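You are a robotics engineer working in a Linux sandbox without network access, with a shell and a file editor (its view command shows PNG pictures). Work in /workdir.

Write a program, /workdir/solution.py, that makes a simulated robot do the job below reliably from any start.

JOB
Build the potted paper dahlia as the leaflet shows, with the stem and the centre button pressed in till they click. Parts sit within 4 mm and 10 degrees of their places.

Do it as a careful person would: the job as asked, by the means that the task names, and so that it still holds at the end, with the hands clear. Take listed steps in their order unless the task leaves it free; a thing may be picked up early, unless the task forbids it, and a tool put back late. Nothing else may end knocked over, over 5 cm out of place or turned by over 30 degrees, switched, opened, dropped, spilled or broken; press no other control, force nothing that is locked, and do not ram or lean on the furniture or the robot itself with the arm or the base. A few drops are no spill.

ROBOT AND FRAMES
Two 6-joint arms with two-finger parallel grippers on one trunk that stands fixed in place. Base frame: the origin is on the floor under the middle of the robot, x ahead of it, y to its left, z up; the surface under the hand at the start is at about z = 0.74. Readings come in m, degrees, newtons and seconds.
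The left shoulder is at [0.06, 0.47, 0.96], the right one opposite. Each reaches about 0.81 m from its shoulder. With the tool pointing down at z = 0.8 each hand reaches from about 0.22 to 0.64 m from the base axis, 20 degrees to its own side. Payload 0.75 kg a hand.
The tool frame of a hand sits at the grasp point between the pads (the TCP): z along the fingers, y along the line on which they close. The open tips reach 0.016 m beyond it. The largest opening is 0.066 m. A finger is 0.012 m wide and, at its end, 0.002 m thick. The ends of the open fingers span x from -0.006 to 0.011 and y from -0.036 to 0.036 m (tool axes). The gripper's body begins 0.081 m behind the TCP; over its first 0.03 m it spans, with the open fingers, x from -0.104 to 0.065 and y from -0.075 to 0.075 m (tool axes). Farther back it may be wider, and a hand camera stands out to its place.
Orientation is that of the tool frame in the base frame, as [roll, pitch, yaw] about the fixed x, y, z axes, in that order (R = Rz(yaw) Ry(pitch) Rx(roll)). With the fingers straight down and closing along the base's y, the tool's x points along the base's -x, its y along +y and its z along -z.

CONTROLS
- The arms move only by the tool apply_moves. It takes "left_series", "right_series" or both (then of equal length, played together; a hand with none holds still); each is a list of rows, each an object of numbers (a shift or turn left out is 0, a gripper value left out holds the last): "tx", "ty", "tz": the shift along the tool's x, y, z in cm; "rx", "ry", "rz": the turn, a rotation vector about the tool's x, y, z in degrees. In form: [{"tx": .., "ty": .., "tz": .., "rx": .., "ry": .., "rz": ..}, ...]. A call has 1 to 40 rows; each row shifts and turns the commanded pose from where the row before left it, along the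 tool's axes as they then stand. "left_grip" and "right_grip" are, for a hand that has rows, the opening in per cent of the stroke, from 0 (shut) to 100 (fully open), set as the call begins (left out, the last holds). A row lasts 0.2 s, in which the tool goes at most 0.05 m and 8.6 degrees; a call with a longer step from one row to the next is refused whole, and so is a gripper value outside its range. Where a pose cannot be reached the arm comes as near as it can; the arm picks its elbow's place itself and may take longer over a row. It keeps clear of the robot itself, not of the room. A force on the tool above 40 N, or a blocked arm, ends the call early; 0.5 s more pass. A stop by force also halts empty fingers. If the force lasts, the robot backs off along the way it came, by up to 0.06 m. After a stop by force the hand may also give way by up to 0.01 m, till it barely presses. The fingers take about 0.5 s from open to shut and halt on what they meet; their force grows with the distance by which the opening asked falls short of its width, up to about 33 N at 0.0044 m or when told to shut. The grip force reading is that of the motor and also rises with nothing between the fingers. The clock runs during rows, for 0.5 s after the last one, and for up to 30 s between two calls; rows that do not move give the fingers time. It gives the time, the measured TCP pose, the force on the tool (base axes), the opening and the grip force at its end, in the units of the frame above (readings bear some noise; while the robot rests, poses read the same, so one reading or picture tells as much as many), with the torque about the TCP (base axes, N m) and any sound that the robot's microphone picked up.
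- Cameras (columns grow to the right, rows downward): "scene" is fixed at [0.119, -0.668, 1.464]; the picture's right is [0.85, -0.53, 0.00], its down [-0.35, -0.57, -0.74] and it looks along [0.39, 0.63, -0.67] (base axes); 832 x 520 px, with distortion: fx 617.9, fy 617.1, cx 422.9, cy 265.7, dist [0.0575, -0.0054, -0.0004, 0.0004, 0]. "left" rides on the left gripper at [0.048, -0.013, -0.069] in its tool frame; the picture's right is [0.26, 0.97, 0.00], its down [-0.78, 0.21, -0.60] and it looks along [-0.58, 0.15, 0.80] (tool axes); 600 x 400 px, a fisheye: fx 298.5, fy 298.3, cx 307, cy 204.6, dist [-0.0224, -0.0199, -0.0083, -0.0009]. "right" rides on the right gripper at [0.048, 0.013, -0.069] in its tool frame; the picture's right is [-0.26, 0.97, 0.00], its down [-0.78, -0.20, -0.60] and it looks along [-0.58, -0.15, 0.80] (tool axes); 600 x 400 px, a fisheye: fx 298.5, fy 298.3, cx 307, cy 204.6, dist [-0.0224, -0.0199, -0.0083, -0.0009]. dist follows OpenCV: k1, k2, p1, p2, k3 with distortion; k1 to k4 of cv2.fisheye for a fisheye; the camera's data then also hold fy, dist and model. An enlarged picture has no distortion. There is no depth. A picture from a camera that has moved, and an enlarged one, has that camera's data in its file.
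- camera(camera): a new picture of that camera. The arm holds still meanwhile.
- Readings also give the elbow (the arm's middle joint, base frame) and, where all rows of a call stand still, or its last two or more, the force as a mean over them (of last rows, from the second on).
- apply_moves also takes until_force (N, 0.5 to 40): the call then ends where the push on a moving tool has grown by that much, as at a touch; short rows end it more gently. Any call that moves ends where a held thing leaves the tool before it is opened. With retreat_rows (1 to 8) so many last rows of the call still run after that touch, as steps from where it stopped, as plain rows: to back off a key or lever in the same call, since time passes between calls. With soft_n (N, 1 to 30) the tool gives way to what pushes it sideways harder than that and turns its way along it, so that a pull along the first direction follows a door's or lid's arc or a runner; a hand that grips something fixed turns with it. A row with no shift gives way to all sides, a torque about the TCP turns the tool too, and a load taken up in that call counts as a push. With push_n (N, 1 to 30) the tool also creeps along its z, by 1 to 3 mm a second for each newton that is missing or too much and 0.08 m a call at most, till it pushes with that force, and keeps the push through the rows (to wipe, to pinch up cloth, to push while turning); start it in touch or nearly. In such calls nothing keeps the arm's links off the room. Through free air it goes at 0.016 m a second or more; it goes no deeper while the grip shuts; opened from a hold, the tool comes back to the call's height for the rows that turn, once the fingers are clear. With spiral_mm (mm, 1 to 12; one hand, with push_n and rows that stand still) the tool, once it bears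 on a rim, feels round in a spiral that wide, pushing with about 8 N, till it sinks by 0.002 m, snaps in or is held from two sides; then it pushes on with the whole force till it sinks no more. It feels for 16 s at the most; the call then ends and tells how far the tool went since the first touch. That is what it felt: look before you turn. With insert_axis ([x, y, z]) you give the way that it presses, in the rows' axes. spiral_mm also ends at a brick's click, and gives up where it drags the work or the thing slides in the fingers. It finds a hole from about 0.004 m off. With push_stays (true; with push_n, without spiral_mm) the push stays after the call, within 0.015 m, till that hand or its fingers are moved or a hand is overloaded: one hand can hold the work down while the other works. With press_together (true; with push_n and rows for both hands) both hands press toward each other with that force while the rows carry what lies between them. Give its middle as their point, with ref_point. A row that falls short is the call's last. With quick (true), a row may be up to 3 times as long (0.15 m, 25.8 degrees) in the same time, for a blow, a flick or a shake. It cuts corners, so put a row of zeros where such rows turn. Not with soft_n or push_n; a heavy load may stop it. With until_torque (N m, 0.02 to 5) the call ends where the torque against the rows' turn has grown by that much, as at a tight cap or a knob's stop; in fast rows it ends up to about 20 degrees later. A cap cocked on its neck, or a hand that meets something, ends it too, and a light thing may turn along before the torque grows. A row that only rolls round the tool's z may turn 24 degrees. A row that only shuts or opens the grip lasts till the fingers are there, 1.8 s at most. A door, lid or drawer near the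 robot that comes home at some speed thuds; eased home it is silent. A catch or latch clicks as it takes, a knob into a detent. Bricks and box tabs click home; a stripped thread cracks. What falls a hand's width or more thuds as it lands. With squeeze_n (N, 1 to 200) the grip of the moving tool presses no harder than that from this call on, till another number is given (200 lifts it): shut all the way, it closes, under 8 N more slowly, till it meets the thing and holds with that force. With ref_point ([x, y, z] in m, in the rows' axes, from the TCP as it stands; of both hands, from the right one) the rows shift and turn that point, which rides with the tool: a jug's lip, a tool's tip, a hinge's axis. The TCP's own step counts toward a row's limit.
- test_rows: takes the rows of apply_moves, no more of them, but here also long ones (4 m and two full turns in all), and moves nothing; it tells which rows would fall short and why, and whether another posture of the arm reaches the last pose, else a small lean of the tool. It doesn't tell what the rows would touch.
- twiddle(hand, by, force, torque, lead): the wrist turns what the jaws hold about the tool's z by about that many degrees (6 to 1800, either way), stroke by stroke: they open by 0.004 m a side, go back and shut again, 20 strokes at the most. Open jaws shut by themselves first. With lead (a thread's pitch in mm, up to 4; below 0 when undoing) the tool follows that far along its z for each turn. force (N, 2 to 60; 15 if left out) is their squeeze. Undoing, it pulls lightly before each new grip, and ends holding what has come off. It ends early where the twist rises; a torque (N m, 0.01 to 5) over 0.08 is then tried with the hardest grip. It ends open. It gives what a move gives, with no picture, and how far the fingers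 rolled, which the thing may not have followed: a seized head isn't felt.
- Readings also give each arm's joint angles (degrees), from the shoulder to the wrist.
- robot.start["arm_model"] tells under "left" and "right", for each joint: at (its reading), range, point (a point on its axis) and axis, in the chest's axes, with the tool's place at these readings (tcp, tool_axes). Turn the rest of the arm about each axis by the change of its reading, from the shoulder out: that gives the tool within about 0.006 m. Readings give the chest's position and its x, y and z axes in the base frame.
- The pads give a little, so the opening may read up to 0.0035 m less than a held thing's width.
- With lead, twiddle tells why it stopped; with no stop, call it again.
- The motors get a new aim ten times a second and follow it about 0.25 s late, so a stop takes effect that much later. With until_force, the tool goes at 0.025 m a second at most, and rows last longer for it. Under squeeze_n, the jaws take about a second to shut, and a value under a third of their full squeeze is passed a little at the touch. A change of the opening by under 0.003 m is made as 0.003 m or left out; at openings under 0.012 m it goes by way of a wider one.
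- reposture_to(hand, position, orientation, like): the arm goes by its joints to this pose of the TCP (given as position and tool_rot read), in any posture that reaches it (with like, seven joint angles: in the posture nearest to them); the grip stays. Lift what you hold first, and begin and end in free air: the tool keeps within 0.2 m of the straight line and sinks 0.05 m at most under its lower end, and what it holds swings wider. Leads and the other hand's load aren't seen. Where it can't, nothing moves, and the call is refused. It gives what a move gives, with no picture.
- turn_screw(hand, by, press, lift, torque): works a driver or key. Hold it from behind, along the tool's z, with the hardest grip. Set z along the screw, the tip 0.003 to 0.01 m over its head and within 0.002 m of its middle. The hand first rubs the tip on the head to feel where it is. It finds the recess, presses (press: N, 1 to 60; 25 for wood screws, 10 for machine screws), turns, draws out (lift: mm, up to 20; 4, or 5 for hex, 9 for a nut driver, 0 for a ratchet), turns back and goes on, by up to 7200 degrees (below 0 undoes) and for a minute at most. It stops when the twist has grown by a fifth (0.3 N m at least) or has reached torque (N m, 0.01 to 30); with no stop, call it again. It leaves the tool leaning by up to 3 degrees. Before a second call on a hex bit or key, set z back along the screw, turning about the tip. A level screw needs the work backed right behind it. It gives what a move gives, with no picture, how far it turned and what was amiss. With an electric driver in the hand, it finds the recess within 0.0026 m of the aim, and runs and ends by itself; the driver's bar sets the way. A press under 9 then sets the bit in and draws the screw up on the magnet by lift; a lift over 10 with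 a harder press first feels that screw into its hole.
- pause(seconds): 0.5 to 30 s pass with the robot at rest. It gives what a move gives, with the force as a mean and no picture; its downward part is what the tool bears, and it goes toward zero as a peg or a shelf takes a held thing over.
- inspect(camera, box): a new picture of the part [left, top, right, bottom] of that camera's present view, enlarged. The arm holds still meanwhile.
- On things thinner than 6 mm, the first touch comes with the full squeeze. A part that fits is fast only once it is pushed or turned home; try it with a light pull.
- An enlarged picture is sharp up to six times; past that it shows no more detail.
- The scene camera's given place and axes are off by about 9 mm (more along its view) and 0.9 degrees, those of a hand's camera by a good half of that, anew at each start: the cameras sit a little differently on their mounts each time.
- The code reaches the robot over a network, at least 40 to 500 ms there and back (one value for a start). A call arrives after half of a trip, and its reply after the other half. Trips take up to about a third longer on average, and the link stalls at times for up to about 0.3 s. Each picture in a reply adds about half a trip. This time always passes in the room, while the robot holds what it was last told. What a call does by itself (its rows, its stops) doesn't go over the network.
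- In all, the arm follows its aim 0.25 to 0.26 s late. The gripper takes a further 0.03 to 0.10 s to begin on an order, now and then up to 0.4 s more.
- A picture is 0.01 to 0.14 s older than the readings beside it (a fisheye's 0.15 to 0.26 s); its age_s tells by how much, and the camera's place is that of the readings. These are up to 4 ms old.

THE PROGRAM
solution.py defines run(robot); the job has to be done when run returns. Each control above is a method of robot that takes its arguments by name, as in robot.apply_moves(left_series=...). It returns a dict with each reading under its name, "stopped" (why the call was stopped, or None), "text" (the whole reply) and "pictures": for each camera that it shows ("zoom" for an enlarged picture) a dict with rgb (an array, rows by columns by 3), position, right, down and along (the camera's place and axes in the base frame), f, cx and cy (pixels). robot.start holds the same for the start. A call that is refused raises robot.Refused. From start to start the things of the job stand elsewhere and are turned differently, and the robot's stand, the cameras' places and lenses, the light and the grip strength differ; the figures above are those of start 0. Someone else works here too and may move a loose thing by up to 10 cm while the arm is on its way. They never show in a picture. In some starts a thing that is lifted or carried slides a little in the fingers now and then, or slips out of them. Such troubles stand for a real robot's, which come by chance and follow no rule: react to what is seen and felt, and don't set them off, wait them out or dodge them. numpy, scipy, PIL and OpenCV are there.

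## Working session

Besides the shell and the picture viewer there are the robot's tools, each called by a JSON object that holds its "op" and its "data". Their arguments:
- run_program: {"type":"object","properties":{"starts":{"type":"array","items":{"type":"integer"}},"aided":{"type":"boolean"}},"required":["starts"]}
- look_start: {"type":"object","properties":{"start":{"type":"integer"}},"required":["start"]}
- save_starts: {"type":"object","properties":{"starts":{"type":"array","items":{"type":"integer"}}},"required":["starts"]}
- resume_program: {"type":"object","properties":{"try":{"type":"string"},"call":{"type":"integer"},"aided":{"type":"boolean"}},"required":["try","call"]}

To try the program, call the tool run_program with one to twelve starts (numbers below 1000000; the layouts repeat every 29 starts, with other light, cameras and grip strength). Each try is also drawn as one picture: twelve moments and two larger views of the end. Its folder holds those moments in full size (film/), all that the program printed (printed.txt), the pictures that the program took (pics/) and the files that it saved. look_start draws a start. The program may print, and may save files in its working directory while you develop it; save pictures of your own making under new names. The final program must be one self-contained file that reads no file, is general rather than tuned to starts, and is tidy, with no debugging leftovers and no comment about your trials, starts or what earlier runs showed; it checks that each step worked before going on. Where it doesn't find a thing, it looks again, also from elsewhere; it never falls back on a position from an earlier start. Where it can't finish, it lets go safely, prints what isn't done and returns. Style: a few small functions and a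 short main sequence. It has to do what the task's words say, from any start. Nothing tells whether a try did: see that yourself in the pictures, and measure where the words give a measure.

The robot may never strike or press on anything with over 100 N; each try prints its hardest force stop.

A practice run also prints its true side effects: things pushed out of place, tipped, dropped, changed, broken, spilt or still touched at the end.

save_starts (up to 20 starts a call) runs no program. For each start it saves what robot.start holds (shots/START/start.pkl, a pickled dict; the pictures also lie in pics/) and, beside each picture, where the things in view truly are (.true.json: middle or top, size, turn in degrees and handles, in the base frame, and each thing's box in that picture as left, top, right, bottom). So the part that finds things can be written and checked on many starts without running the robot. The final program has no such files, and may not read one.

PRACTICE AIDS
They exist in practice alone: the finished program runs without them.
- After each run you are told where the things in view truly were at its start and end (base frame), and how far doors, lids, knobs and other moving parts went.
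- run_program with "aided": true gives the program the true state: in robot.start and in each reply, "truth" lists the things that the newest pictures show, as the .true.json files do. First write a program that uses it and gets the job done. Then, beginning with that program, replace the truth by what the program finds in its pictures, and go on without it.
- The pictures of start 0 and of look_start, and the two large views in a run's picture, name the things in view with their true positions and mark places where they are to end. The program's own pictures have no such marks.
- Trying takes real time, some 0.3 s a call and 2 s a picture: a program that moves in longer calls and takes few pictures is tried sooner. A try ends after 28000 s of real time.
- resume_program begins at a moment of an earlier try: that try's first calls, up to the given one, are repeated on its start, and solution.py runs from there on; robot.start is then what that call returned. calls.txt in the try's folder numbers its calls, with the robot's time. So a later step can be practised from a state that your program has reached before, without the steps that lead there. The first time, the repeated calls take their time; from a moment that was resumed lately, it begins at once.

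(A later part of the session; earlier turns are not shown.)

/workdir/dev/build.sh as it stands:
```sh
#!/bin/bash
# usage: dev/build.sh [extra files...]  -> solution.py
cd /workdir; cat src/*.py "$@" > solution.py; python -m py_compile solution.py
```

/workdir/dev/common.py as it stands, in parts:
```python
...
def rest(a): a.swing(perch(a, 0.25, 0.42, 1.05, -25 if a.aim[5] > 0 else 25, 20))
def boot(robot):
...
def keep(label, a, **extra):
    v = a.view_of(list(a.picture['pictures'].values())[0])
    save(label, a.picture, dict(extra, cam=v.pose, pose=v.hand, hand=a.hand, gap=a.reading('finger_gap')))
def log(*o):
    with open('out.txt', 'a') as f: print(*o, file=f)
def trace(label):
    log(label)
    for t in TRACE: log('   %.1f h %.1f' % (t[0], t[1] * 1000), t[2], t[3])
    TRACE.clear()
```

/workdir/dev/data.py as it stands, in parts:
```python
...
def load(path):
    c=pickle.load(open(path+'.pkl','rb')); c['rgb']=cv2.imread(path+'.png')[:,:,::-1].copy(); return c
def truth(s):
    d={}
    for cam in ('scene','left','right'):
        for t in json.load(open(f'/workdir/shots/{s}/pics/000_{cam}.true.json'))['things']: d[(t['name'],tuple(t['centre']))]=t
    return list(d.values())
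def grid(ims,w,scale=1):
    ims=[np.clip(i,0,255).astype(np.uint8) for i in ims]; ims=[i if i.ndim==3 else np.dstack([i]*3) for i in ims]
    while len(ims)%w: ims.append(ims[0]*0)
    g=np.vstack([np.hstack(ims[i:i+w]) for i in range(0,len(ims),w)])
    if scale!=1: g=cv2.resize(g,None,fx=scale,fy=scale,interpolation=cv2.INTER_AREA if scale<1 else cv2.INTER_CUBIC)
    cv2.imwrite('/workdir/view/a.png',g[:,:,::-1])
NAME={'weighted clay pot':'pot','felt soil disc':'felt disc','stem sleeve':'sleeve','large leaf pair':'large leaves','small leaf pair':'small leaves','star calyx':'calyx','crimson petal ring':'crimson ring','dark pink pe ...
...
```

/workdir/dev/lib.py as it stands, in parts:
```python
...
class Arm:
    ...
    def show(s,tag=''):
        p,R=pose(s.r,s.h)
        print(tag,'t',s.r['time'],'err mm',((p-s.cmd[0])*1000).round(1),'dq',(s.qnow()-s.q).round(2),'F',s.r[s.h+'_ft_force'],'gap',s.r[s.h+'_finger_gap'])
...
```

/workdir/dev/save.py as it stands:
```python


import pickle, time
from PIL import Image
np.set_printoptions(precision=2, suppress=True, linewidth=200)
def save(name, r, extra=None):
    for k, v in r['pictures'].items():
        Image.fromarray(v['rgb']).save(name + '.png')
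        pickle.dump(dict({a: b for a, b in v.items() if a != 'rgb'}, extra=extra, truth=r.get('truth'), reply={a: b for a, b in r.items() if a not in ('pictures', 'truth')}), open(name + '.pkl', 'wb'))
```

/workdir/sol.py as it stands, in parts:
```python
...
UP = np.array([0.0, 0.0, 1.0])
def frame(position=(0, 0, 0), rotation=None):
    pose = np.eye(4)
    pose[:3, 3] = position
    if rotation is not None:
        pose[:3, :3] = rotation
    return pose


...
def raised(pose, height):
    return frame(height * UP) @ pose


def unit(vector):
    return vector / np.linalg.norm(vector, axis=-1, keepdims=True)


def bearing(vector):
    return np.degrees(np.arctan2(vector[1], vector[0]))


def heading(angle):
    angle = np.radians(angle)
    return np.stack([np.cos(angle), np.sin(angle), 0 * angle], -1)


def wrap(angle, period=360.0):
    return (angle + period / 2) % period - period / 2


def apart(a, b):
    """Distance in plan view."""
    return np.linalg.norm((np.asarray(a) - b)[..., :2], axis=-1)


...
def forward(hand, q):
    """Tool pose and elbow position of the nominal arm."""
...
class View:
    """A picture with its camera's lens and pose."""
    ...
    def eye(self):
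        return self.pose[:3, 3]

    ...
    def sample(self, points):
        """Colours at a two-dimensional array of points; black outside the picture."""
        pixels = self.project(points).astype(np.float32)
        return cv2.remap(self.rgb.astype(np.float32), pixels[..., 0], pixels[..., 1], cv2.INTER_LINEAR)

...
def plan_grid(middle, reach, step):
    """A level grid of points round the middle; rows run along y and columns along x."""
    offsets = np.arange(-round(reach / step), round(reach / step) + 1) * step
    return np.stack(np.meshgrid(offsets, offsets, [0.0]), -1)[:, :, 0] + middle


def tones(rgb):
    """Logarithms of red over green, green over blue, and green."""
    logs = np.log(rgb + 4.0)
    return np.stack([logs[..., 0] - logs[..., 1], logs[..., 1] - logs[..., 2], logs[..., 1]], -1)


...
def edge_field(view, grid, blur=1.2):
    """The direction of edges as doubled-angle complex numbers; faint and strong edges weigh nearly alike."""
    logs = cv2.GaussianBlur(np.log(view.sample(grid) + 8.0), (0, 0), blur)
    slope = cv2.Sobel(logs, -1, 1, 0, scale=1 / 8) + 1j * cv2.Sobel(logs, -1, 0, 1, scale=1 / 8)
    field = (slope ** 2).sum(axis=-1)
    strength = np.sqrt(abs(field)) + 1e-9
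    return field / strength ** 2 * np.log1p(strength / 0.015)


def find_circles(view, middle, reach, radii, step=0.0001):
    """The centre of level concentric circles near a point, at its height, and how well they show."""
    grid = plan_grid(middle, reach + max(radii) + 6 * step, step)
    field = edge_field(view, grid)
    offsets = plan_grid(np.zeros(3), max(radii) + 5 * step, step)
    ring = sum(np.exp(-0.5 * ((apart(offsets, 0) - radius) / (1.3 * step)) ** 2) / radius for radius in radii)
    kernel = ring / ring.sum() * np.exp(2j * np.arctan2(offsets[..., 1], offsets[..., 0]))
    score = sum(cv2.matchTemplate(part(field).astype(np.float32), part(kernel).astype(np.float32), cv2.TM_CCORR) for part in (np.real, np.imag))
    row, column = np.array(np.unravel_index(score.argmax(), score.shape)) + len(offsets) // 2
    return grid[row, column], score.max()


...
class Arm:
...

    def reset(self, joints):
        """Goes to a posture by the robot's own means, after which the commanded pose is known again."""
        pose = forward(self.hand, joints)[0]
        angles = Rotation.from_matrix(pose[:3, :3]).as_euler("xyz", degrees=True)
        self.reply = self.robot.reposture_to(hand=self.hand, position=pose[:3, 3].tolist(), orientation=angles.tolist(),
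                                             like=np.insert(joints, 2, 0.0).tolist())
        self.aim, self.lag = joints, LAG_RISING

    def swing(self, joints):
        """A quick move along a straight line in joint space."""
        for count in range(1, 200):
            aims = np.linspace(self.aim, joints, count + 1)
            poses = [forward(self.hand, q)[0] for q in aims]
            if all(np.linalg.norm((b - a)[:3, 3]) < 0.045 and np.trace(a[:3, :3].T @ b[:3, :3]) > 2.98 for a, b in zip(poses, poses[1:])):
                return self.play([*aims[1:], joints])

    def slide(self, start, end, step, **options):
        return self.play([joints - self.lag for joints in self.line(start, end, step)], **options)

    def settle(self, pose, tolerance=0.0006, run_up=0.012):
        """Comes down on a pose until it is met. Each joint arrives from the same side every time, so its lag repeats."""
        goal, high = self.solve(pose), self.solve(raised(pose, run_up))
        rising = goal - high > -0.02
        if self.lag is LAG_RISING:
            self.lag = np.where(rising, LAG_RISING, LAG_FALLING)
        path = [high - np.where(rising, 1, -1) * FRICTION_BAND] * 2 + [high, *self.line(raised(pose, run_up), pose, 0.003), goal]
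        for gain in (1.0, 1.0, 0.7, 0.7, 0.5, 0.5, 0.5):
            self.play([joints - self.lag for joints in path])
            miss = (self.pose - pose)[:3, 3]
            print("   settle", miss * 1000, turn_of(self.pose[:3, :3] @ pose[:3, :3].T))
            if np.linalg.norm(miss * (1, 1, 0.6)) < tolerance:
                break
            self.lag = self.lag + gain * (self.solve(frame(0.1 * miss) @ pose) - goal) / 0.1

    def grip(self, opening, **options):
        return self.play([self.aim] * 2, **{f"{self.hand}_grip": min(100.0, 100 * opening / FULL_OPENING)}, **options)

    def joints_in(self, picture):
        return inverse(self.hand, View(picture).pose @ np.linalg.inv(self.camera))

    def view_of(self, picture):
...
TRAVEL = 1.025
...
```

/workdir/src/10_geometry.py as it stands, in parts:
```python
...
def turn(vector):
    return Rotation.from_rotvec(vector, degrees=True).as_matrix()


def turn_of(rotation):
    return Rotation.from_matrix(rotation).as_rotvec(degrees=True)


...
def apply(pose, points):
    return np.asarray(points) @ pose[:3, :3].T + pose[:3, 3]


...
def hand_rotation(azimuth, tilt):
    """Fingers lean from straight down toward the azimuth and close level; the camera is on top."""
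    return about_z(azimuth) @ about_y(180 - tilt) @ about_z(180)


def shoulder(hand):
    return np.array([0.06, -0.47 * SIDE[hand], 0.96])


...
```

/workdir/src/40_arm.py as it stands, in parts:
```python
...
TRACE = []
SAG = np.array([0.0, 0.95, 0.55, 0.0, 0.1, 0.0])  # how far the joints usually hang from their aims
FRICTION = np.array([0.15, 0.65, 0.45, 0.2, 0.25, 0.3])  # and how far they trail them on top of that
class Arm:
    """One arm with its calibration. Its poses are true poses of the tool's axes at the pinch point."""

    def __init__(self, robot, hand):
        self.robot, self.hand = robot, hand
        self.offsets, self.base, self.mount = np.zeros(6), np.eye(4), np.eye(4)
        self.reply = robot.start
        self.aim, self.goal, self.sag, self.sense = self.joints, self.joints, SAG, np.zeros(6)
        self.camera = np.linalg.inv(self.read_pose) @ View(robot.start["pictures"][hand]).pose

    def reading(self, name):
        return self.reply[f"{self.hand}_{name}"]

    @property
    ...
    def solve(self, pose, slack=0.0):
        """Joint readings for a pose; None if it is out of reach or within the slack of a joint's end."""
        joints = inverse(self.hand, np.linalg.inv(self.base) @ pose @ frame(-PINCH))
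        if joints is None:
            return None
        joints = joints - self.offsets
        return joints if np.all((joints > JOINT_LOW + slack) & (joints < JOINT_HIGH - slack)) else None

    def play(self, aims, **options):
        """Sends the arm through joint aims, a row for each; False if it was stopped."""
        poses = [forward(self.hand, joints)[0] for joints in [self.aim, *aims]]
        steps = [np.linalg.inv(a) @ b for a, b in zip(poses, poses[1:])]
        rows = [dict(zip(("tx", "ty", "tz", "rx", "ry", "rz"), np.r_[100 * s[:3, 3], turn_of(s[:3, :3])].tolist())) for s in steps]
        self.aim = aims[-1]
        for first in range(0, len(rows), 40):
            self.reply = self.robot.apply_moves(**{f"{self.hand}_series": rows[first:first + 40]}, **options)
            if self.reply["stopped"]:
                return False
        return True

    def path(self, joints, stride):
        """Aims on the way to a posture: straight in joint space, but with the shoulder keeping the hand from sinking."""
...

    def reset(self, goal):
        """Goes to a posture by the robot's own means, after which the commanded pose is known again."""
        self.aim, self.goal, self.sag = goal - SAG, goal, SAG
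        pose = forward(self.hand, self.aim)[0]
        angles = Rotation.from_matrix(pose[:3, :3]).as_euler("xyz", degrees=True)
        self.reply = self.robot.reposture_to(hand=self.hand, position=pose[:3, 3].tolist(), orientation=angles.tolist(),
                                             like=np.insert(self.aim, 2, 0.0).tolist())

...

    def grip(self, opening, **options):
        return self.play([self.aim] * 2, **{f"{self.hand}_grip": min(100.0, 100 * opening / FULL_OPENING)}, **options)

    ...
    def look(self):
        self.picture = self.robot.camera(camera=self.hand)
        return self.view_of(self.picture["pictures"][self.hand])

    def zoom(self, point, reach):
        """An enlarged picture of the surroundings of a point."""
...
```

```bash
cd /workdir
python - <<'E'
s=open('src/40_arm.py').read()
a=s.index('    def reset('); b=s.index('    def grip(')
s=s[:a]+'''    def reset(self, joints):
        """Goes to a posture by the robot's own means, after which the commanded pose is known again."""
        self.aim, self.lag, self.drift = joints - SAG, SAG, np.zeros(3)
        pose = forward(self.hand, self.aim)[0]
        angles = Rotation.from_matrix(pose[:3, :3]).as_euler("xyz", degrees=True)
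        Arm.reply = self.robot.reposture_to(hand=self.hand, position=pose[:3, 3].tolist(), orientation=angles.tolist(),
                                            like=np.insert(self.aim, 2, 0.0).tolist())

    def swing(self, pose):
        """A long move through free air."""
        joints = self.solve(pose)
        self.play([*self.path(joints - SAG, 0.045), joints - SAG])
        self.reset(joints)

    def step(self, pose):
        """A short move that allows for the drift seen so far and learns from its miss."""
        free = self.play(self.path(self.solve(frame(-self.drift) @ pose) - self.lag, 0.02))
        self.drift = self.drift + 0.3 * (self.pose - pose)[:3, 3]
        TRACE.append((self.reply['time'], pose[2, 3], (self.pose - pose)[:3, 3] * 1000, self.reading('ft_force')))
        return free

    def lead(self, start, end):
        """Has the aims run ahead of the joints by their friction, for moves in this direction."""
        self.lag = SAG - FRICTION * np.clip((self.solve(end) - self.solve(start)) / 0.3, -1, 1)

    def lower(self, pose):
        """Comes straight down on a pose in ever shorter steps; gives the miss."""
        height = (self.pose - pose)[2, 3]
        self.lead(raised(pose, 0.02), pose)
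        while height > 0:
            height -= height if height < 0.0025 else np.clip(0.33 * height, 0.0017, 0.06)
            self.step(raised(pose, height))
        return (self.pose - pose)[:3, 3]

    def lift(self, pose, height):
        """Goes straight up from a pose, slowly at first."""
        self.lead(pose, raised(pose, 0.02))
        for rise in (0.004, 0.01, 0.02, 0.04, 0.08, 0.14, 0.2):
            if (self.pose - pose)[2, 3] < rise < 0.8 * height:
                self.step(raised(pose, rise))
        self.step(raised(pose, height))

'''+s[b:]
s=s.replace("            self.reply = self.robot.apply_moves","            Arm.reply = self.robot.apply_moves")
s=s.replace("        self.reply = robot.start\n        self.aim, self.goal, self.sag, self.sense = self.joints, self.joints, SAG, np.zeros(6)\n","        Arm.reply = robot.start\n        self.aim, self.lag, self.drift = self.joints, SAG, np.zeros(3)\n")
s=s.replace('''at the pinch point."""

''','''at the pinch point."""

    reply = None  # the newest readings, which hold both arms

''')
open('src/40_arm.py','w').write(s)
E
cat >> src/35_fine.py <<'E'


def trace_stem(view, low, high, reach):
    """The ends of a stretch of the stem, sought beside a line, with its apparent widths and how well it shows."""
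    step, along = 0.0001, np.linspace(0, 1, 60)[:, None]
    across = unit(np.cross(high - low, low - view.eye))
    offsets = np.arange(-reach - 0.006, reach + 0.006, step)
    tone = tones(cv2.GaussianBlur(view.sample((low + along * (high - low))[:, None] + offsets[:, None] * across), (0, 0), 1.0))
    green = np.clip(-tone[..., 0], 0.0, 0.15) / 0.15
    slope = np.clip(np.gradient(tone[..., 2], axis=1), -0.25, 0.25)
    rows, leans = np.arange(len(along))[:, None], np.arange(-80, 81)
    sheared = [np.array([image[rows, np.clip(np.arange(len(offsets)) + np.round(lean * (along - 0.5)).astype(int), 0, len(offsets) - 1)].mean(axis=0)
                         for lean in leans]) for image in (green, slope)]
    band = cv2.blur(sheared[0], (71, 1)) - cv2.blur(sheared[0], (121, 1))
    lean, column = np.unravel_index(band.argmax(), band.shape)
    edges = []
    for side in (-1, 1):
        near = (abs(np.arange(len(offsets)) - column - side * 40) < 9) * (abs(leans - leans[lean]) < 12)[:, None]
        row, edge = np.unravel_index((side * sheared[1] * near).argmax(), near.shape)
        edges.append(offsets[edge] + np.array([-0.5, 0.5]) * leans[row] * step)
    return np.array([low, high]) + np.mean(edges, axis=0)[:, None] * across, edges[1] - edges[0], band.max() / 0.41
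E
cat src/*.py > sol.py; cat > dev/t12.py <<'E'
import sys,time; sys.path.insert(0,'dev')
from data import *
from sol import *
np.set_printoptions(precision=2, suppress=True, linewidth=200)
def V(n):
    c=load('runs/017_start0/'+n); return View(c,c['extra']['cam'],c['extra']['pose']),c['extra']
for n,z in (('s1',(0.80,0.9)),('s2',(0.80,0.88)),('s2',(0.83,0.89)),('s2',(0.79,0.85))):
    v,e=V(n); xy=e['stem'][1][:2]; t=time.time(); ends,w,q=trace_stem(v,np.r_[xy,z[0]],np.r_[xy,z[1]],0.012)
    P=v.eye+(ends-v.eye)*(0.0079/w)[:,None]; d=(P[1]-P[0])/(P[1]-P[0])[2]
    print(n,w*1000,round(q,2),'at .845',(P[0]+d*(0.845-P[0][2]))*1000,'lean',np.degrees(d[:2]),round(time.time()-t,2))
print(e['stem']*1000)
for n in ('o0','z0','o1','z1'):
    v,e=V(n); h,sc=find_circles(v,e['hole'],0.01,(0.006,)); ends,w,q=trace_stem(v,h+0.018*UP,h+0.045*UP,0.012)
    ac=unit(np.cross(UP,h-v.eye)); print(n,h*1000,round(sc,2),(ends-h)@ac*1000,w*1000,round(q,2),bearing(ac))
    r=np.arange(3,8,0.05)*1e-3; L=np.log(v.sample(h+r[:,None,None]*heading(np.arange(0,360,2.))[None])+8).mean(-1); d=np.median(np.abs(np.gradient(L,axis=0)),axis=1)
    print('   ',['%.2f(%.0f)'%(r[i]*1000,d[i]*1000) for i in range(2,len(d)-2) if d[i]==d[max(0,i-4):i+5].max() and d[i]>0.15*d.max()])
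E
python dev/t12.py
```

```text
s1 [7.45 7.95] 0.95 at .845 [531.16  27.63 845.  ] lean [0.69 1.88] 0.04
s2 [7.55 7.85] 0.96 at .845 [530.84  27.85 845.  ] lean [0.64 1.46] 0.04
s2 [7.6 8. ] 0.95 at .845 [530.83  27.76 845.  ] lean [0.57 2.49] 0.03
s2 [7.3 7.7] 0.96 at .845 [530.83  27.54 845.  ] lean [0.57 2.5 ] 0.03
[[532.17  28.96 810.  ]
 [532.62  29.2  860.  ]
 [533.44  29.82 910.  ]
 [533.88  30.45 950.  ]]
o0 [352.75 -59.25 787.  ] 0.81 [-0.35 -0.45] [6.7 7.3] 0.9 162.54540704220187
    ['3.35(10)', '3.80(10)', '4.90(18)', '5.80(15)']
z0 [353.25 -58.75 787.  ] 0.95 [-0.35 -0.45] [7.8 7.8] 0.88 162.44625764348947
    ['3.10(8)', '3.50(7)', '4.00(6)', '4.40(6)', '5.90(22)']
o1 [354.05 -52.65 787.  ] 0.78 [-0.  -0.4] [6.9 7.5] 0.89 -139.38112365123325
    ['3.35(8)', '5.20(17)']
z1 [354.45 -53.55 787.  ] 1.12 [-0.65 -1.05] [7.8 8. ] 0.85 -139.2945945146012
    ['3.10(8)', '3.40(9)', '3.65(9)', '4.60(6)', '5.20(6)', '5.80(26)']
```

```bash
cd /workdir && cat > dev/e17.py <<'E'
def run(robot):
    arms, things, stem, leaflet = boot(robot)
    a, b = arms
    pot = [t for t in things if t.name == 'pot'][0].position
    p = np.r_[stem[1][:2], 0.84]; az = bearing(p - shoulder('left')) - 28
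    HOLD = frame((-0.004, 0, 0.008))
    P = frame(p, hand_rotation(az, 64)) @ HOLD
    a.swing(raised(P, TRAVEL - P[2, 3])); a.lower(raised(P, 0.03)); v = a.look()
    ends, w, q = trace_stem(v, p - 0.03 * UP, p + 0.05 * UP, 0.012); ends = v.eye + (ends - v.eye) * 0.0078 / w.mean()
    p = ends[0] + (ends[1] - ends[0]) * (0.84 - ends[0, 2]) / (ends[1] - ends[0])[2]; log('stem', p * 1000, q)
    P = frame(p, hand_rotation(az, 64)) @ HOLD
    log('miss', a.lower(P) * 1000)
    a.grip(0, squeeze_n=200); log('shut', a.reading('finger_gap'), a.reading('grasp_force'), (a.pose - P)[:3, 3] * 1000)
    a.lift(P, 0.09)
    h = np.r_[pot[:2], 0.787]; az = bearing(h - shoulder('left')) - 28
    Q = frame(h + (0.84 - 0.748) * UP, hand_rotation(az, 64)) @ HOLD
    a.swing(raised(Q, 0.05)); a.lower(raised(Q, 0.022)); TRACE.clear()
    rows = []
    for n, sk in enumerate((12, 70)):
        az = bearing(h - shoulder('right')) + sk
        O = frame(h - 0.1 * heading(az) + 0.1 * UP, hand_rotation(az, 48))
        if n == 0: b.swing(raised(O, TRAVEL - O[2, 3]))
        b.swing(O); v = b.zoom(h + 0.02 * UP, 0.04); keep(f'z{n}', b, hole=h)
        hole, sc = find_circles(v, h, 0.012, (0.0059,)); ends, w, q = trace_stem(v, hole + 0.028 * UP, hole + 0.06 * UP, 0.012)
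        ac = unit(np.cross(UP, hole - v.eye)); u = (ends - hole) @ ac; lean = (u[1] - u[0]) / 0.032
        rows.append((ac[:2], ac @ a.pose[:3, 3] - (u[0] - 0.008 * lean), lean)); log('view', hole * 1000, sc, u * 1000, w * 1000, q, np.degrees(lean))
    N = np.array([r[0] for r in rows]); xy = np.linalg.solve(N, [r[1] for r in rows]); lean = np.linalg.solve(N, [r[2] for r in rows])
    Q[:2, 3] = xy; tip = np.r_[apply(Q, -HOLD[:3, 3])[:2], 0.787]
    Q = frame(tip, turn(np.degrees(np.cross(np.r_[lean, 0], UP)))) @ frame(-tip) @ Q; log('lean', np.degrees(lean), Q[:3, 3] * 1000)
    log('miss', a.lower(raised(Q, 0.004)) * 1000); b.zoom(h + 0.02 * UP, 0.04); keep('z2', b, hole=h); trace('hover')
    sag = a.solve(raised(Q, 0.004)) - a.aim; z = 0.004; L = []
    for n in range(45):
        z = (a.pose - Q)[2, 3] - 0.003; goal = a.solve(raised(Q, z))
        a.play([goal - sag]); sag = sag + 0.4 * (a.joints - goal)
        extra = {k: v for k, v in a.reply.items() if not k.startswith(('left', 'right', 'chest', 'pictures', 'text', 'time'))}
        log(n, (a.pose - Q)[:3, 3] * 1000, turn_of(a.pose[:3, :3] @ Q[:3, :3].T), a.reading('ft_force'), a.joints - a.aim, extra)
        L.append((a.aim, a.joints, a.reading('ft_force'), a.reading('moment'), a.pose))
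        if 'click' in a.reply['text'] or a.reading('ft_force')[2] > 26 or a.reply['stopped']: break
    log(a.reply['text']); pickle.dump(L, open('log.pkl', 'wb'))
    b.zoom(h + 0.02 * UP, 0.04); keep('z3', b, hole=h)
    G = a.pose; a.play(np.linspace(a.aim, a.joints - SAG, 4)[1:]); log('relaxed', (a.pose - Q)[:3, 3] * 1000, a.reading('ft_force'))
    a.grip(0.066); b.zoom(h + 0.02 * UP, 0.04); keep('z4', b, hole=h)
    b.swing(raised(O, TRAVEL - O[2, 3])); rest(b)
    a.drift = np.zeros(3); a.lift(G, TRAVEL - G[2, 3]); rest(a)
E
dev/build.sh dev/save.py dev/common.py dev/e17.py
```

```text
(no output)
```

{"op": "run_program", "data": {"starts": [0]}}

```text
start 0: the program ran to its end; ended at 117 s after 115 calls; force stops 0; side effects: none; picture: runs/022_start0/film.png
truly, at the start (base frame, m): weighted clay pot middle [0.351, -0.052, 0.765], turned -2.0 degrees; felt soil disc middle [0.247, -0.132, 0.745], turned 86.0 degrees; stem sleeve middle [0.457, 0.013, 0.75], turned -96.0 degrees; large leaf pair middle [0.528, 0.186, 0.746], turned 98.0 degrees; stem sleeve middle [0.548, -0.19, 0.75], turned 26.0 degrees; small leaf pair middle [0.447, -0.303, 0.746], turned -60.0 degrees; stem sleeve middle [0.431, 0.137, 0.75], turned 134.0 degrees; star calyx middle [0.284, 0.098, 0.746], turned -65.0 degrees; crimson petal ring middle [0.257, 0.244, 0.745], turned 74.0 degrees; dark pink petal ring middle [0.595, -0.333, 0.746], turned -95.0 degrees; rose pink petal ring middle [0.242, -0.28, 0.748], turned -51.0 degrees; coral petal ring middle [0.43, 0.212, 0.749], turned -1.0 degrees; peach petal ring middle [0.472, -0.137, 0.749], turned 12.0 degrees; cream petal ring middle [0.376, 0.116, 0.749], turned -10.0 degrees; stamen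 ring middle [0.255, -0.017, 0.745], turned -139.0 degrees; flower stem middle [0.529, 0.032, 0.858], turned 12.0 degrees
truly, at the end (base frame, m): weighted clay pot middle [0.351, -0.052, 0.765], turned -2.0 degrees; felt soil disc middle [0.247, -0.132, 0.745], turned 86.0 degrees; stem sleeve middle [0.457, 0.013, 0.75], turned -96.0 degrees; large leaf pair middle [0.528, 0.186, 0.746], turned 98.0 degrees; stem sleeve middle [0.548, -0.19, 0.75], turned 26.0 degrees; small leaf pair middle [0.447, -0.303, 0.746], turned -60.0 degrees; stem sleeve middle [0.431, 0.137, 0.75], turned 134.0 degrees; star calyx middle [0.284, 0.098, 0.746], turned -65.0 degrees; crimson petal ring middle [0.257, 0.244, 0.745], turned 74.0 degrees; dark pink petal ring middle [0.595, -0.333, 0.746], turned -95.0 degrees; rose pink petal ring middle [0.242, -0.28, 0.748], turned -51.0 degrees; coral petal ring middle [0.43, 0.212, 0.749], turned -1.0 degrees; peach petal ring middle [0.472, -0.137, 0.749], turned 12.0 degrees; cream petal ring middle [0.376, 0.116, 0.749], turned -10.0 degrees; stamen ring middle [0.255, -0.017, 0.745], turned -139.0 degrees; flower stem middle [0.351, -0.052, 0.866], turned -12.0 degrees
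```

```bash
cd /workdir && cut -c1-200 runs/022_start0/out.txt
```

```text
stem [530.91  28.34 840.  ] 0.9577932
miss [-0.33 -0.33  0.14]
shut 0.0062 33.4 [-1.3  -1.02 -0.13]
view [353.75 -58.55 787.  ] 1.3997977 [-1.1 -0.8] [7.9 7.9] 0.88324153 0.5371479329351245
view [354.65 -53.75 787.  ] 1.5381153 [-0.85 -1.35] [8. 8.] 0.8563165 -0.8952465548919181
lean [-0.1   1.49] [352.99 -59.81 871.73]
miss [-0.35  0.39 -0.86]
hover
   51.3 h 885.9 [-0.05  3.6  -2.45] [-2.6, 2.7, 0.6]
   52.2 h 882.5 [-0.47  3.45 -3.39] [-3.0, 3.2, 1.4]
   53.0 h 880.3 [-0.69  2.35 -2.56] [-2.2, 3.6, 1.6]
   53.9 h 878.6 [-0.18  2.07 -2.38] [-2.8, 4.4, 1.3]
   54.7 h 876.9 [-0.55  0.99 -1.4 ] [-2.5, 3.6, 0.9]
   55.5 h 875.7 [-0.35  0.39 -0.86] [-2.4, 3.2, 1.4]
0 [0.28 0.13 0.4 ] [ 0.3   0.2  -0.33] [-1.8, 2.4, 1.6] [-0.23  0.36  0.81 -0.09  0.29 -0.32] {'stopped': None}
1 [ 1.38 -0.81 -1.13] [0.12 0.24 0.18] [-1.0, 1.7, 2.0] [-0.18  0.32  0.6  -0.06  0.    0.1 ] {'stopped': None}
2 [ 1.28 -1.22 -1.63] [0.04 0.01 0.02] [0.3, 0.2, 1.4] [-0.17  0.25  0.36 -0.46 -0.03  0.45] {'stopped': None}
3 [ 1.51 -1.08 -3.26] [ 0.05 -0.03  0.1 ] [-0.5, 0.7, 1.7] [-0.17  0.33  0.21 -0.49 -0.15  0.53] {'stopped': None}
4 [ 1.33 -1.47 -4.08] [-0.12 -0.17  0.17] [0.9, -0.2, 1.3] [-0.11  0.27  0.12 -0.26 -0.27  0.37] {'stopped': None}
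5 [ 1.14 -1.55 -5.61] [-0.11 -0.26  0.14] [0.6, -1.0, 2.3] [-0.05  0.32  0.   -0.12 -0.39  0.2 ] {'stopped': None}
6 [ 0.07 -1.38 -7.82] [-0.2  -0.4  -0.29] [-0.6, -1.7, 2.1] [-0.06  0.43 -0.07 -0.12 -0.12 -0.21] {'stopped': None}
7 [ -0.25  -1.05 -10.37] [-0.09 -0.22 -0.25] [0.9, -0.8, 2.0] [-0.03  0.45 -0.13 -0.26 -0.1  -0.08] {'stopped': None}
8 [ -0.25  -1.01 -12.92] [ 0.01 -0.17 -0.24] [0.8, -1.1, 2.4] [-0.01  0.46 -0.26 -0.56 -0.14  0.17] {'stopped': None}
9 [ -0.65  -0.07 -15.57] [-0.06 -0.17 -0.14] [1.4, -1.7, 2.2] [-0.    0.35 -0.   -0.22 -0.09 -0.25] {'stopped': None}
10 [ -0.76   0.16 -18.01] [-0.06  0.15  0.03] [0.0, -0.1, 2.4] [ 0.01  0.26  0.11 -0.17 -0.07 -0.02] {'stopped': None}
11 [ -0.65   0.76 -23.02] [0.25 0.25 0.15] [-0.7, 1.4, 3.0] [ 0.03  0.4   0.2  -0.18 -0.24  0.07] {'stopped': None}
12 [ -0.35   1.12 -27.29] [0.37 0.21 0.14] [-0.3, -0.3, 1.9] [ 0.01  0.29  0.26 -0.54 -0.39  0.45] {'stopped': None}
13 [ -0.35   1.26 -30.65] [0.38 0.34 0.27] [-1.6, 2.9, 4.8] [ 0.02  0.1   0.4  -0.73 -0.57  0.92] {'stopped': None}
14 [  0.47   0.08 -30.67] [-0.28  0.01  0.18] [-1.2, 1.6, 5.1] [-0.02 -0.1   0.41 -0.23 -0.33  0.43] {'stopped': None}
15 [  0.89  -0.43 -30.75] [-0.47 -0.04  0.27] [-2.1, 3.3, 6.7] [-0.03 -0.12  0.42  0.32 -0.25  0.03] {'stopped': None}
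16 [  0.99  -0.76 -30.82] [-0.67 -0.    0.28] [-3.0, 4.1, 7.1] [-0.05 -0.11  0.44  0.91 -0.04 -0.39] {'stopped': None}
17 [  0.57  -0.96 -30.94] [-0.48 -0.13  0.05] [-1.8, 2.1, 7.6] [-0.04 -0.18  0.34  0.76 -0.01 -0.33] {'stopped': None}
18 [  0.14  -1.07 -30.94] [-0.28 -0.3  -0.3 ] [-3.2, 3.2, 8.0] [-0.04 -0.26  0.17  0.22  0.06 -0.11] {'stopped': None}
19 [  0.14  -1.07 -30.94] [-0.28 -0.3  -0.3 ] [-1.5, 2.6, 9.0] [-0.05 -0.33  0.09  0.12  0.13 -0.11] {'stopped': None}
20 [  0.23  -1.18 -30.92] [-0.38 -0.26 -0.28] [-0.2, 0.8, 8.8] [-0.07 -0.35 -0.    0.15  0.3  -0.19] {'stopped': None}
21 [  0.33  -1.18 -30.92] [-0.38 -0.22 -0.27] [-1.9, 2.5, 9.9] [-0.1  -0.38 -0.11  0.06  0.43 -0.15] {'stopped': None}
22 [  0.96  -1.59 -30.9 ] [-0.68 -0.04  0.07] [0.8, 1.0, 8.8] [-0.1  -0.32 -0.17  0.81  0.6  -0.56] {'stopped': None}
23 [  0.87  -1.46 -31.13] [-0.6   0.35  0.37] [0.2, -0.2, 11.4] [-0.07 -0.36 -0.18  1.13  0.6  -0.29] {'stopped': None}
24 [  0.65  -1.57 -31.12] [-0.49  0.18  0.12] [-2.2, 1.7, 12.4] [-0.07 -0.4  -0.34  0.96  0.69 -0.12] {'stopped': None}
25 [  0.65  -1.58 -31.12] [-0.48 -0.04 -0.03] [0.1, -0.3, 12.1] [-0.08 -0.42 -0.46  0.99  0.8  -0.24] {'stopped': None}
26 [  0.67  -1.65 -31.24] [-0.38 -0.08  0.06] [-1.1, 0.2, 12.9] [-0.03 -0.47 -0.55  1.07  0.71 -0.22] {'stopped': None}
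27 [  0.79  -1.63 -31.25] [-0.38 -0.08  0.16] [0.9, -1.0, 13.3] [ 0.01 -0.54 -0.61  1.27  0.65 -0.26] {'stopped': None}
28 [  0.56  -0.61 -32.38] [-0.08 -0.39 -0.22] [-2.7, 3.0, 14.2] [-0.05 -0.59 -0.67  0.76  0.66 -0.26] {'stopped': None, 'heard': 'snap'}
29 [  0.56  -0.62 -32.48] [-0.17 -0.44 -0.23] [-2.2, 4.6, 15.3] [-0.07 -0.75 -0.69  0.66  0.7  -0.31] {'stopped': None}
30 [  0.46  -0.6  -32.9 ] [-0.08 -0.21 -0.07] [-2.1, 3.7, 16.3] [-0.05 -0.84 -0.74  0.5   0.6  -0.02] {'stopped': None}
31 [  0.56  -0.72 -33.48] [-0.27 -0.21 -0.08] [-1.0, 2.0, 15.1] [-0.07 -0.84 -0.77  0.73  0.75 -0.28] {'stopped': None}
32 [  0.58  -0.59 -33.61] [-0.17 -0.21  0.02] [-0.1, 1.3, 15.4] [-0.05 -1.03 -0.76  0.65  0.61 -0.15] {'stopped': None}
33 [  0.57  -0.7  -33.8 ] [-0.27 -0.12  0.04] [-0.6, 1.4, 15.8] [-0.06 -1.08 -0.79  0.78  0.69 -0.19] {'stopped': None}
34 [  0.57  -0.59 -33.9 ] [-0.28  0.05  0.19] [-0.4, 0.3, 16.0] [-0.05 -1.21 -0.76  0.9   0.67 -0.04] {'stopped': None}
35 [  0.35  -0.51 -34.2 ] [-0.28  0.1   0.1 ] [-0.5, 1.5, 16.3] [-0.07 -1.28 -0.77  0.86  0.76  0.08] {'stopped': None}
36 [  0.39  -0.55 -36.25] [-0.26 -0.03  0.26] [1.1, 0.4, 15.4] [ 0.   -1.19 -0.69  1.52  0.66 -0.5 ] {'stopped': None}
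37 [  0.16   0.07 -37.58] [-0.06  0.06  0.19] [-0.6, -0.8, 15.9] [-0.02 -1.41 -0.61  1.19  0.58 -0.09] {'stopped': None}
38 [  0.26   0.32 -40.14] [0.14 0.07 0.18] [0.4, -1.0, 15.3] [-0.01 -1.41 -0.61  1.03  0.41  0.11] {'stopped': None}
39 [  0.14   0.46 -43.99] [0.25 0.02 0.07] [-1.0, 1.7, 17.4] [-0.02 -1.32 -0.65  0.85  0.34  0.18] {'stopped': None}
40 [  0.23   0.8  -48.45] [0.27 0.07 0.08] [-0.7, 1.2, 16.5] [-0.05 -1.27 -0.62  0.79  0.3   0.23] {'stopped': None}
41 [  0.22   1.13 -51.99] [0.28 0.12 0.08] [-1.2, 1.5, 16.4] [-0.1  -1.4  -0.52  0.55  0.23  0.51] {'stopped': None}
42 [  0.32   1.08 -56.05] [0.4  0.07 0.07] [-1.3, 1.6, 17.2] [-0.11 -1.4  -0.55  0.26  0.06  0.75] {'stopped': None}
43 [  0.43   0.86 -60.65] [-0.15 -0.12  0.11] [-1.5, 2.7, 16.9] [-0.16 -1.18 -0.37  1.32  0.42 -0.44] {'stopped': None}
44 [  0.32   0.6  -64.09] [-0.05 -0.03  0.13] [-0.4, 1.7, 17.3] [-0.15 -1.28 -0.34  1.23  0.34 -0.27] {'stopped': None}
time: 94.6
left_position: [0.3471, -0.048, 0.8201]
left_tool_rot: [178.9, -63.3, -89.1]
left_ft_force: [-0.4, 1.7, 17.3]
left_moment: [0.03, -0.11, 0.06]
left_finger_gap: 0.0066
left_grasp_force: 32.7
left_joint angles: [49.7, 43.4, 0.0, 95.8, 110.8, 38.6, 43.5]
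left_elbow: [0.221, 0.2799, 1.1368]
right_position: [0.4165, -0.1402, 0.9038]
right_tool_rot: [176.3, -48.2, 129.5]
right_ft_force: [-0.8, -1.0, 0.2]
right_moment: [0.03, -0.01, -0.04]
right_finger_gap: 0.0659
right_grasp_force: 0.0
right_joint angles: [25.1, 34.8, 0.0, 82.2, 48.7, 78.9, 60.3]
right_elbow: [0.2591, -0.3767, 1.1732]
left joints allow a turn about the tool's z of: [220.0, -130.0]
chest position: [-0.0002, 0.0, 0.9601]
chest axes: [[1.0, 0.0, 0.0002], [0.0, 1.0, 0.0], [-0.0002, 0.0, 1.0]]
relaxed [  0.4    0.59 -64.89] [-1.9, 1.9, 0.5]
```

```bash
cd /workdir
cat src/*.py > sol.py; python - <<'E'
import sys; sys.path.insert(0,'dev')
from data import *
from sol import *
np.set_printoptions(precision=2, suppress=True, linewidth=200)
L=pickle.load(open('runs/022_start0/log.pkl','rb'))
lag=np.array([l[1]-l[0] for l in L]); F=np.array([l[2][2] for l in L]); q=L[20][1]
z=lambda q:(forward('left',q)[0]@frame((0,0,.008)))[2,3]
lever=np.array([(z(q+1e-3*e)-z(q))/np.radians(1e-3) for e in np.eye(6)]); print('lever',lever)
for i in range(6):
    s=np.polyfit(F[5:37],lag[5:37,i],1)[0]; print(i,'deg/N',round(s,4),'k',round(lever[i]/np.radians(s),1))
ims=[]
for s in (0,5):
  for n in ('crimson','dark','rose','coral','peach','cream','calyx'):
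    f=glob.glob(f'runs/015_start{s}/*_{n}_d.png')[0]; c=load(f[:-4]); e=c['extra']; v=View(c,e['cam'])
    p,_=find_circles(v,e['point'],0.006,(.005,.009),0.0002)
    H={'crimson':.010,'dark':.013,'rose':.016,'coral':.018,'peach':.019,'cream':.019,'calyx':.008}[n]; R={'crimson':.063,'dark':.055,'rose':.047,'coral':.040,'peach':.033,'cream':.026,'calyx':.025}[n]
    az=bearing(e['pose'][:3,2])
    g=p+(H-0.010)*UP+(np.linspace(1.2,0.5,100)*R)[:,None,None]*heading(az+np.linspace(-180,180,720))[None]
    im=v.sample(g); im[28,::4]=255; ims.append(im)
grid(ims[:7]+ims[7:],2)
E
```

```text
lever [ 0.   -0.59 -0.35  0.09  0.12  0.  ]
0 deg/N -0.0031 k -0.0
1 deg/N -0.0969 k 347.0
2 deg/N -0.0658 k 305.9
3 deg/N 0.0918 k 53.5
4 deg/N 0.0755 k 92.2
5 deg/N -0.0234 k -0.0
```

View /workdir/view/a.png

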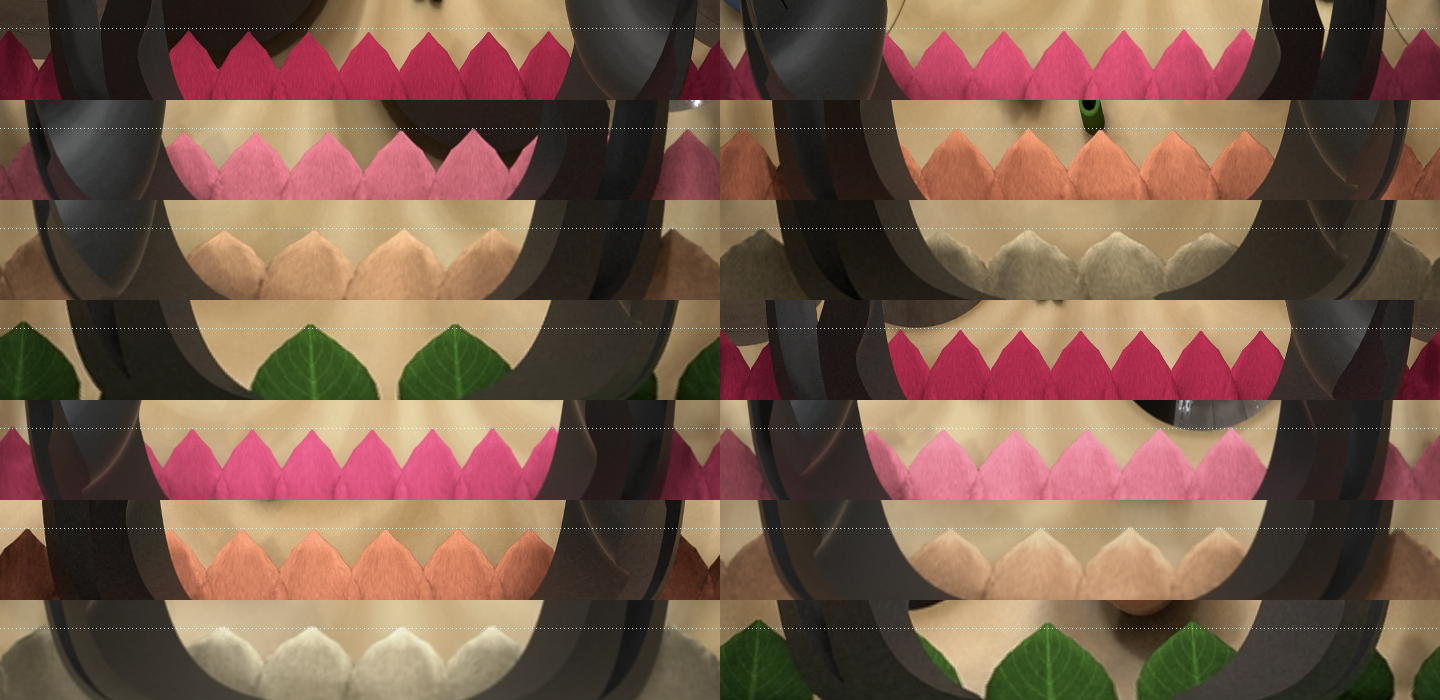

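```bash
cd /workdir
cat > src/05_kit.py <<'E'
# ---------------------------------------------------------------- the kit

TABLE = 0.74
SOIL = TABLE + 0.047  # the plaster in the pot
STEM_RADIUS, STEM_FLAT, STEM_DEPTH, STEM_TOP = 0.004, 0.0026, 0.0315, TABLE + 0.2365
BORE, BORE_MOUTH, POT_MOUTH = 0.0044, 0.005, 0.0059  # radii

# length, width: outline seen from above; rim: its height; hub: radius; pinch: height to grip at;
# tips: how many leaves or petals; turn: of a tip against the large leaves, as in the leaflet
Part = namedtuple("Part", "colour length width rim hub height pinch tips turn", defaults=(0, 0.0))
PARTS = {
    "pot": Part("white", 0.080, 0.080, 0.047, POT_MOUTH, 0.047, 0.0),
    "felt disc": Part("grey", 0.054, 0.054, 0.0055, 0.0268, 0.011, 0.003),
    "sleeve": Part("green", 0.012, 0.013, 0.010, 0.007, 0.020, 0.009),
    "large leaves": Part("green", 0.152, 0.039, 0.007, 0.008, 0.011, 0.004, 2, 0.0),
    "small leaves": Part("green", 0.109, 0.029, 0.007, 0.008, 0.011, 0.004, 2, 90.0),
    "calyx": Part("green", 0.044, 0.046, 0.007, 0.009, 0.010, 0.004, 5, 0.0),
    "crimson ring": Part("pink", 0.121, 0.120, 0.009, 0.009, 0.010, 0.004, 12, 0.0),
    "dark pink ring": Part("pink", 0.106, 0.104, 0.011, 0.009, 0.010, 0.004, 12, 15.0),
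    "rose pink ring": Part("pink", 0.092, 0.088, 0.014, 0.009, 0.010, 0.0045, 10, 0.0),
    "coral ring": Part("coral", 0.078, 0.076, 0.015, 0.009, 0.010, 0.005, 10, 18.0),
    "peach ring": Part("peach", 0.064, 0.062, 0.016, 0.009, 0.010, 0.0055, 8, 0.0),
    "cream ring": Part("cream", 0.050, 0.048, 0.016, 0.009, 0.010, 0.0055, 8, 22.5),
    "stamen ring": Part("yellow", 0.022, 0.025, 0.007, 0.0109, 0.008, 0.002),
    "button": Part("brown", 0.015, 0.016, 0.009, 0.009, 0.018, 0.008),
}
ORDER = ["felt disc", "sleeve", "large leaves", "sleeve", "small leaves", "sleeve", "calyx", "crimson ring", "dark pink ring",
         "rose pink ring", "coral ring", "peach ring", "cream ring", "stamen ring", "button"]


E
cat > src/35_fine.py <<'E'


# ---------------------------------------------------------------- close looks

def edge_field(view, grid):
    """The direction of edges as doubled-angle complex numbers; faint and strong edges weigh nearly alike."""
    logs = cv2.GaussianBlur(np.log(view.sample(grid) + 8.0), (0, 0), 1.2)
    slope = cv2.Sobel(logs, -1, 1, 0, scale=1 / 8) + 1j * cv2.Sobel(logs, -1, 0, 1, scale=1 / 8)
    field = (slope ** 2).sum(axis=-1)
    strength = np.sqrt(abs(field)) + 1e-9
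    return field / strength ** 2 * np.log1p(strength / 0.015)


def find_circles(view, middle, reach, radii, through=()):
    """The centre of level concentric circles near a point, at its height, and how well they show.
    With through, only what is seen through bore openings at these points counts."""
    step = 0.0001 if reach + max(radii) < 0.025 else 0.0002
    grid = plan_grid(middle, reach + max(radii) + 6 * step, step)
    field = edge_field(view, grid)
    for opening in through:
        field *= apart(view.eye + (grid - view.eye) * (opening - view.eye)[2] / (middle - view.eye)[2], opening) < BORE - 0.0004
    offsets = plan_grid(np.zeros(3), max(radii) + 5 * step, step)
    ring = sum(np.exp(-0.5 * ((apart(offsets, 0) - radius) / (1.3 * step)) ** 2) / radius for radius in radii)
    kernel = ring / ring.sum() * np.exp(2j * np.arctan2(offsets[..., 1], offsets[..., 0]))
    score = sum(cv2.matchTemplate(part(field).astype(np.float32), part(kernel).astype(np.float32), cv2.TM_CCORR) for part in (np.real, np.imag))
    row, column = np.array(np.unravel_index(score.argmax(), score.shape)) + len(offsets) // 2
    return grid[row, column], score.max()


def hub_circles(part):
    return (part.hub,) if part is PARTS["button"] else (BORE, BORE_MOUTH, part.hub)


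def find_hub(view, part, guess, reach, depth):
    """The middle of a hub's top, whose distance is told by its apparent size, and how well it shows."""
    rises = np.arange(-depth, depth + 1e-6, 0.001)
    fits = [find_circles(view, guess + (view.eye - guess) * rise / (view.eye - guess)[2], reach, hub_circles(part)) for rise in rises]
    scores = np.array([score for _, score in fits])
    weights = np.maximum(scores - 0.93 * scores.max(), 1e-9)
    return weights @ np.array([middle for middle, _ in fits]) / weights.sum(), scores.max()


def petal_turn(view, top, part, facing=0.0, spread=180.0):
    """The bearing of a petal's tip, from the slant of the petals' flanks within a spread of bearings."""
    bearings = facing + np.arange(-spread, spread, 1.0)
    radii = np.linspace(0.39, 0.53, 18)[:, None, None] * (part.length + 0.003)
    slant = edge_field(view, top + (part.rim - part.height) * UP + radii * heading(bearings)).imag.sum(axis=0)
    return np.degrees(np.angle(-1j * slant @ np.exp(1j * np.radians(part.tips * bearings)))) / part.tips


def trace_stem(view, low, high, reach):
    """The ends of a stretch of the stem, sought beside a line, with its apparent width and how well it shows."""
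    step, along = 0.0001, np.linspace(0, 1, 60)[:, None]
    across = unit(np.cross(high - low, low - view.eye))
    offsets = np.arange(-reach - 0.006, reach + 0.006, step)
    tone = tones(cv2.GaussianBlur(view.sample((low + along * (high - low))[:, None] + offsets[:, None] * across), (0, 0), 1.0))
    columns, leans = np.arange(len(offsets)), np.arange(-80, 81)
    sheared = np.clip(columns + np.round(leans[:, None, None] * (along - 0.5)).astype(int), 0, len(offsets) - 1)
    green, slope = (image[np.arange(len(along))[:, None], sheared].mean(axis=1)
                    for image in (np.clip(-tone[..., 0] / 0.15, 0, 1), np.clip(np.gradient(tone[..., 2], axis=1), -0.25, 0.25)))
    band = cv2.blur(green, (71, 1)) - cv2.blur(green, (121, 1))
    lean, column = np.unravel_index(band.argmax(), band.shape)
    edges = []
    for side in (-1, 1):
        near = (abs(columns - column - side * STEM_RADIUS / step) < 9) * (abs(leans - leans[lean]) < 12)[:, None]
        row, edge = np.unravel_index((side * slope * near).argmax(), near.shape)
        edges.append(offsets[edge] + np.array([-0.5, 0.5]) * leans[row] * step)
    return np.array([low, high]) + np.mean(edges, axis=0)[:, None] * across, np.mean(edges[1] - edges[0]), band.max() / 0.41
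E
cat src/*.py > sol.py; cat > dev/t9.py <<'E'
import sys,time; sys.path.insert(0,'dev')
from data import *
from sol import *
np.set_printoptions(precision=2, suppress=True, linewidth=200)
for s in (0,5):
  T={NAME.get(t['name']):t for t in truth(s)}
  for f in sorted(glob.glob(f'runs/015_start{s}/*_a.png')):
    o=[]
    for k in 'acd':
        c=load(f[:-5]+k); e=c['extra']; v=View(c,e['cam']); n=e['name']; part=PARTS[n]; t=time.time()
        if k=='d':
            if part.tips>2: o+=['turn %.1f'%wrap(petal_turn(v,p,part,bearing(e['pose'][:3,2]),60)-[x for kk,x in T[n].items() if 'turn' in kk][0],360/part.tips)]
            continue
        p,sc=find_hub(v,part,e['point'],0.005,0.005)
        if k=='a': o+=['top %.1f'%((p[2]-TABLE)*1000),'%.2f'%sc]
        else:
            b,sb=find_circles(v,p-(part.height-0.0006)*UP,0.003,(BORE,),[p-0.0006*UP])
            o+=['held',apply(np.linalg.inv(e['pose']),p)*1000,'%.2f'%sc,'tilt',np.degrees((p-b)[:2]/part.height),'%.2f'%sb]
    print(s,n,*o)
E
python dev/t9.py
```

```text
0 sleeve top 19.2 2.40 held [  5.07   1.71 -10.86] 2.37 tilt [ 0.86 -0.57] 1.80Traceback (most recent call last):
  File "/workdir/dev/t9.py", line 12, in <module>
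    if part.tips>2: o+=['turn %.1f'%wrap(petal_turn(v,p,part,bearing(e['pose'][:3,2]),60)-[x for kk,x in T[n].items() if 'turn' in kk][0],360/part.tips)]
                                                                                          ~~~~~~~~~~~~~~~~~~~~~~~~~~~~~~~~~~~~~~~~~~~~^^^
IndexError: list index out of range
```

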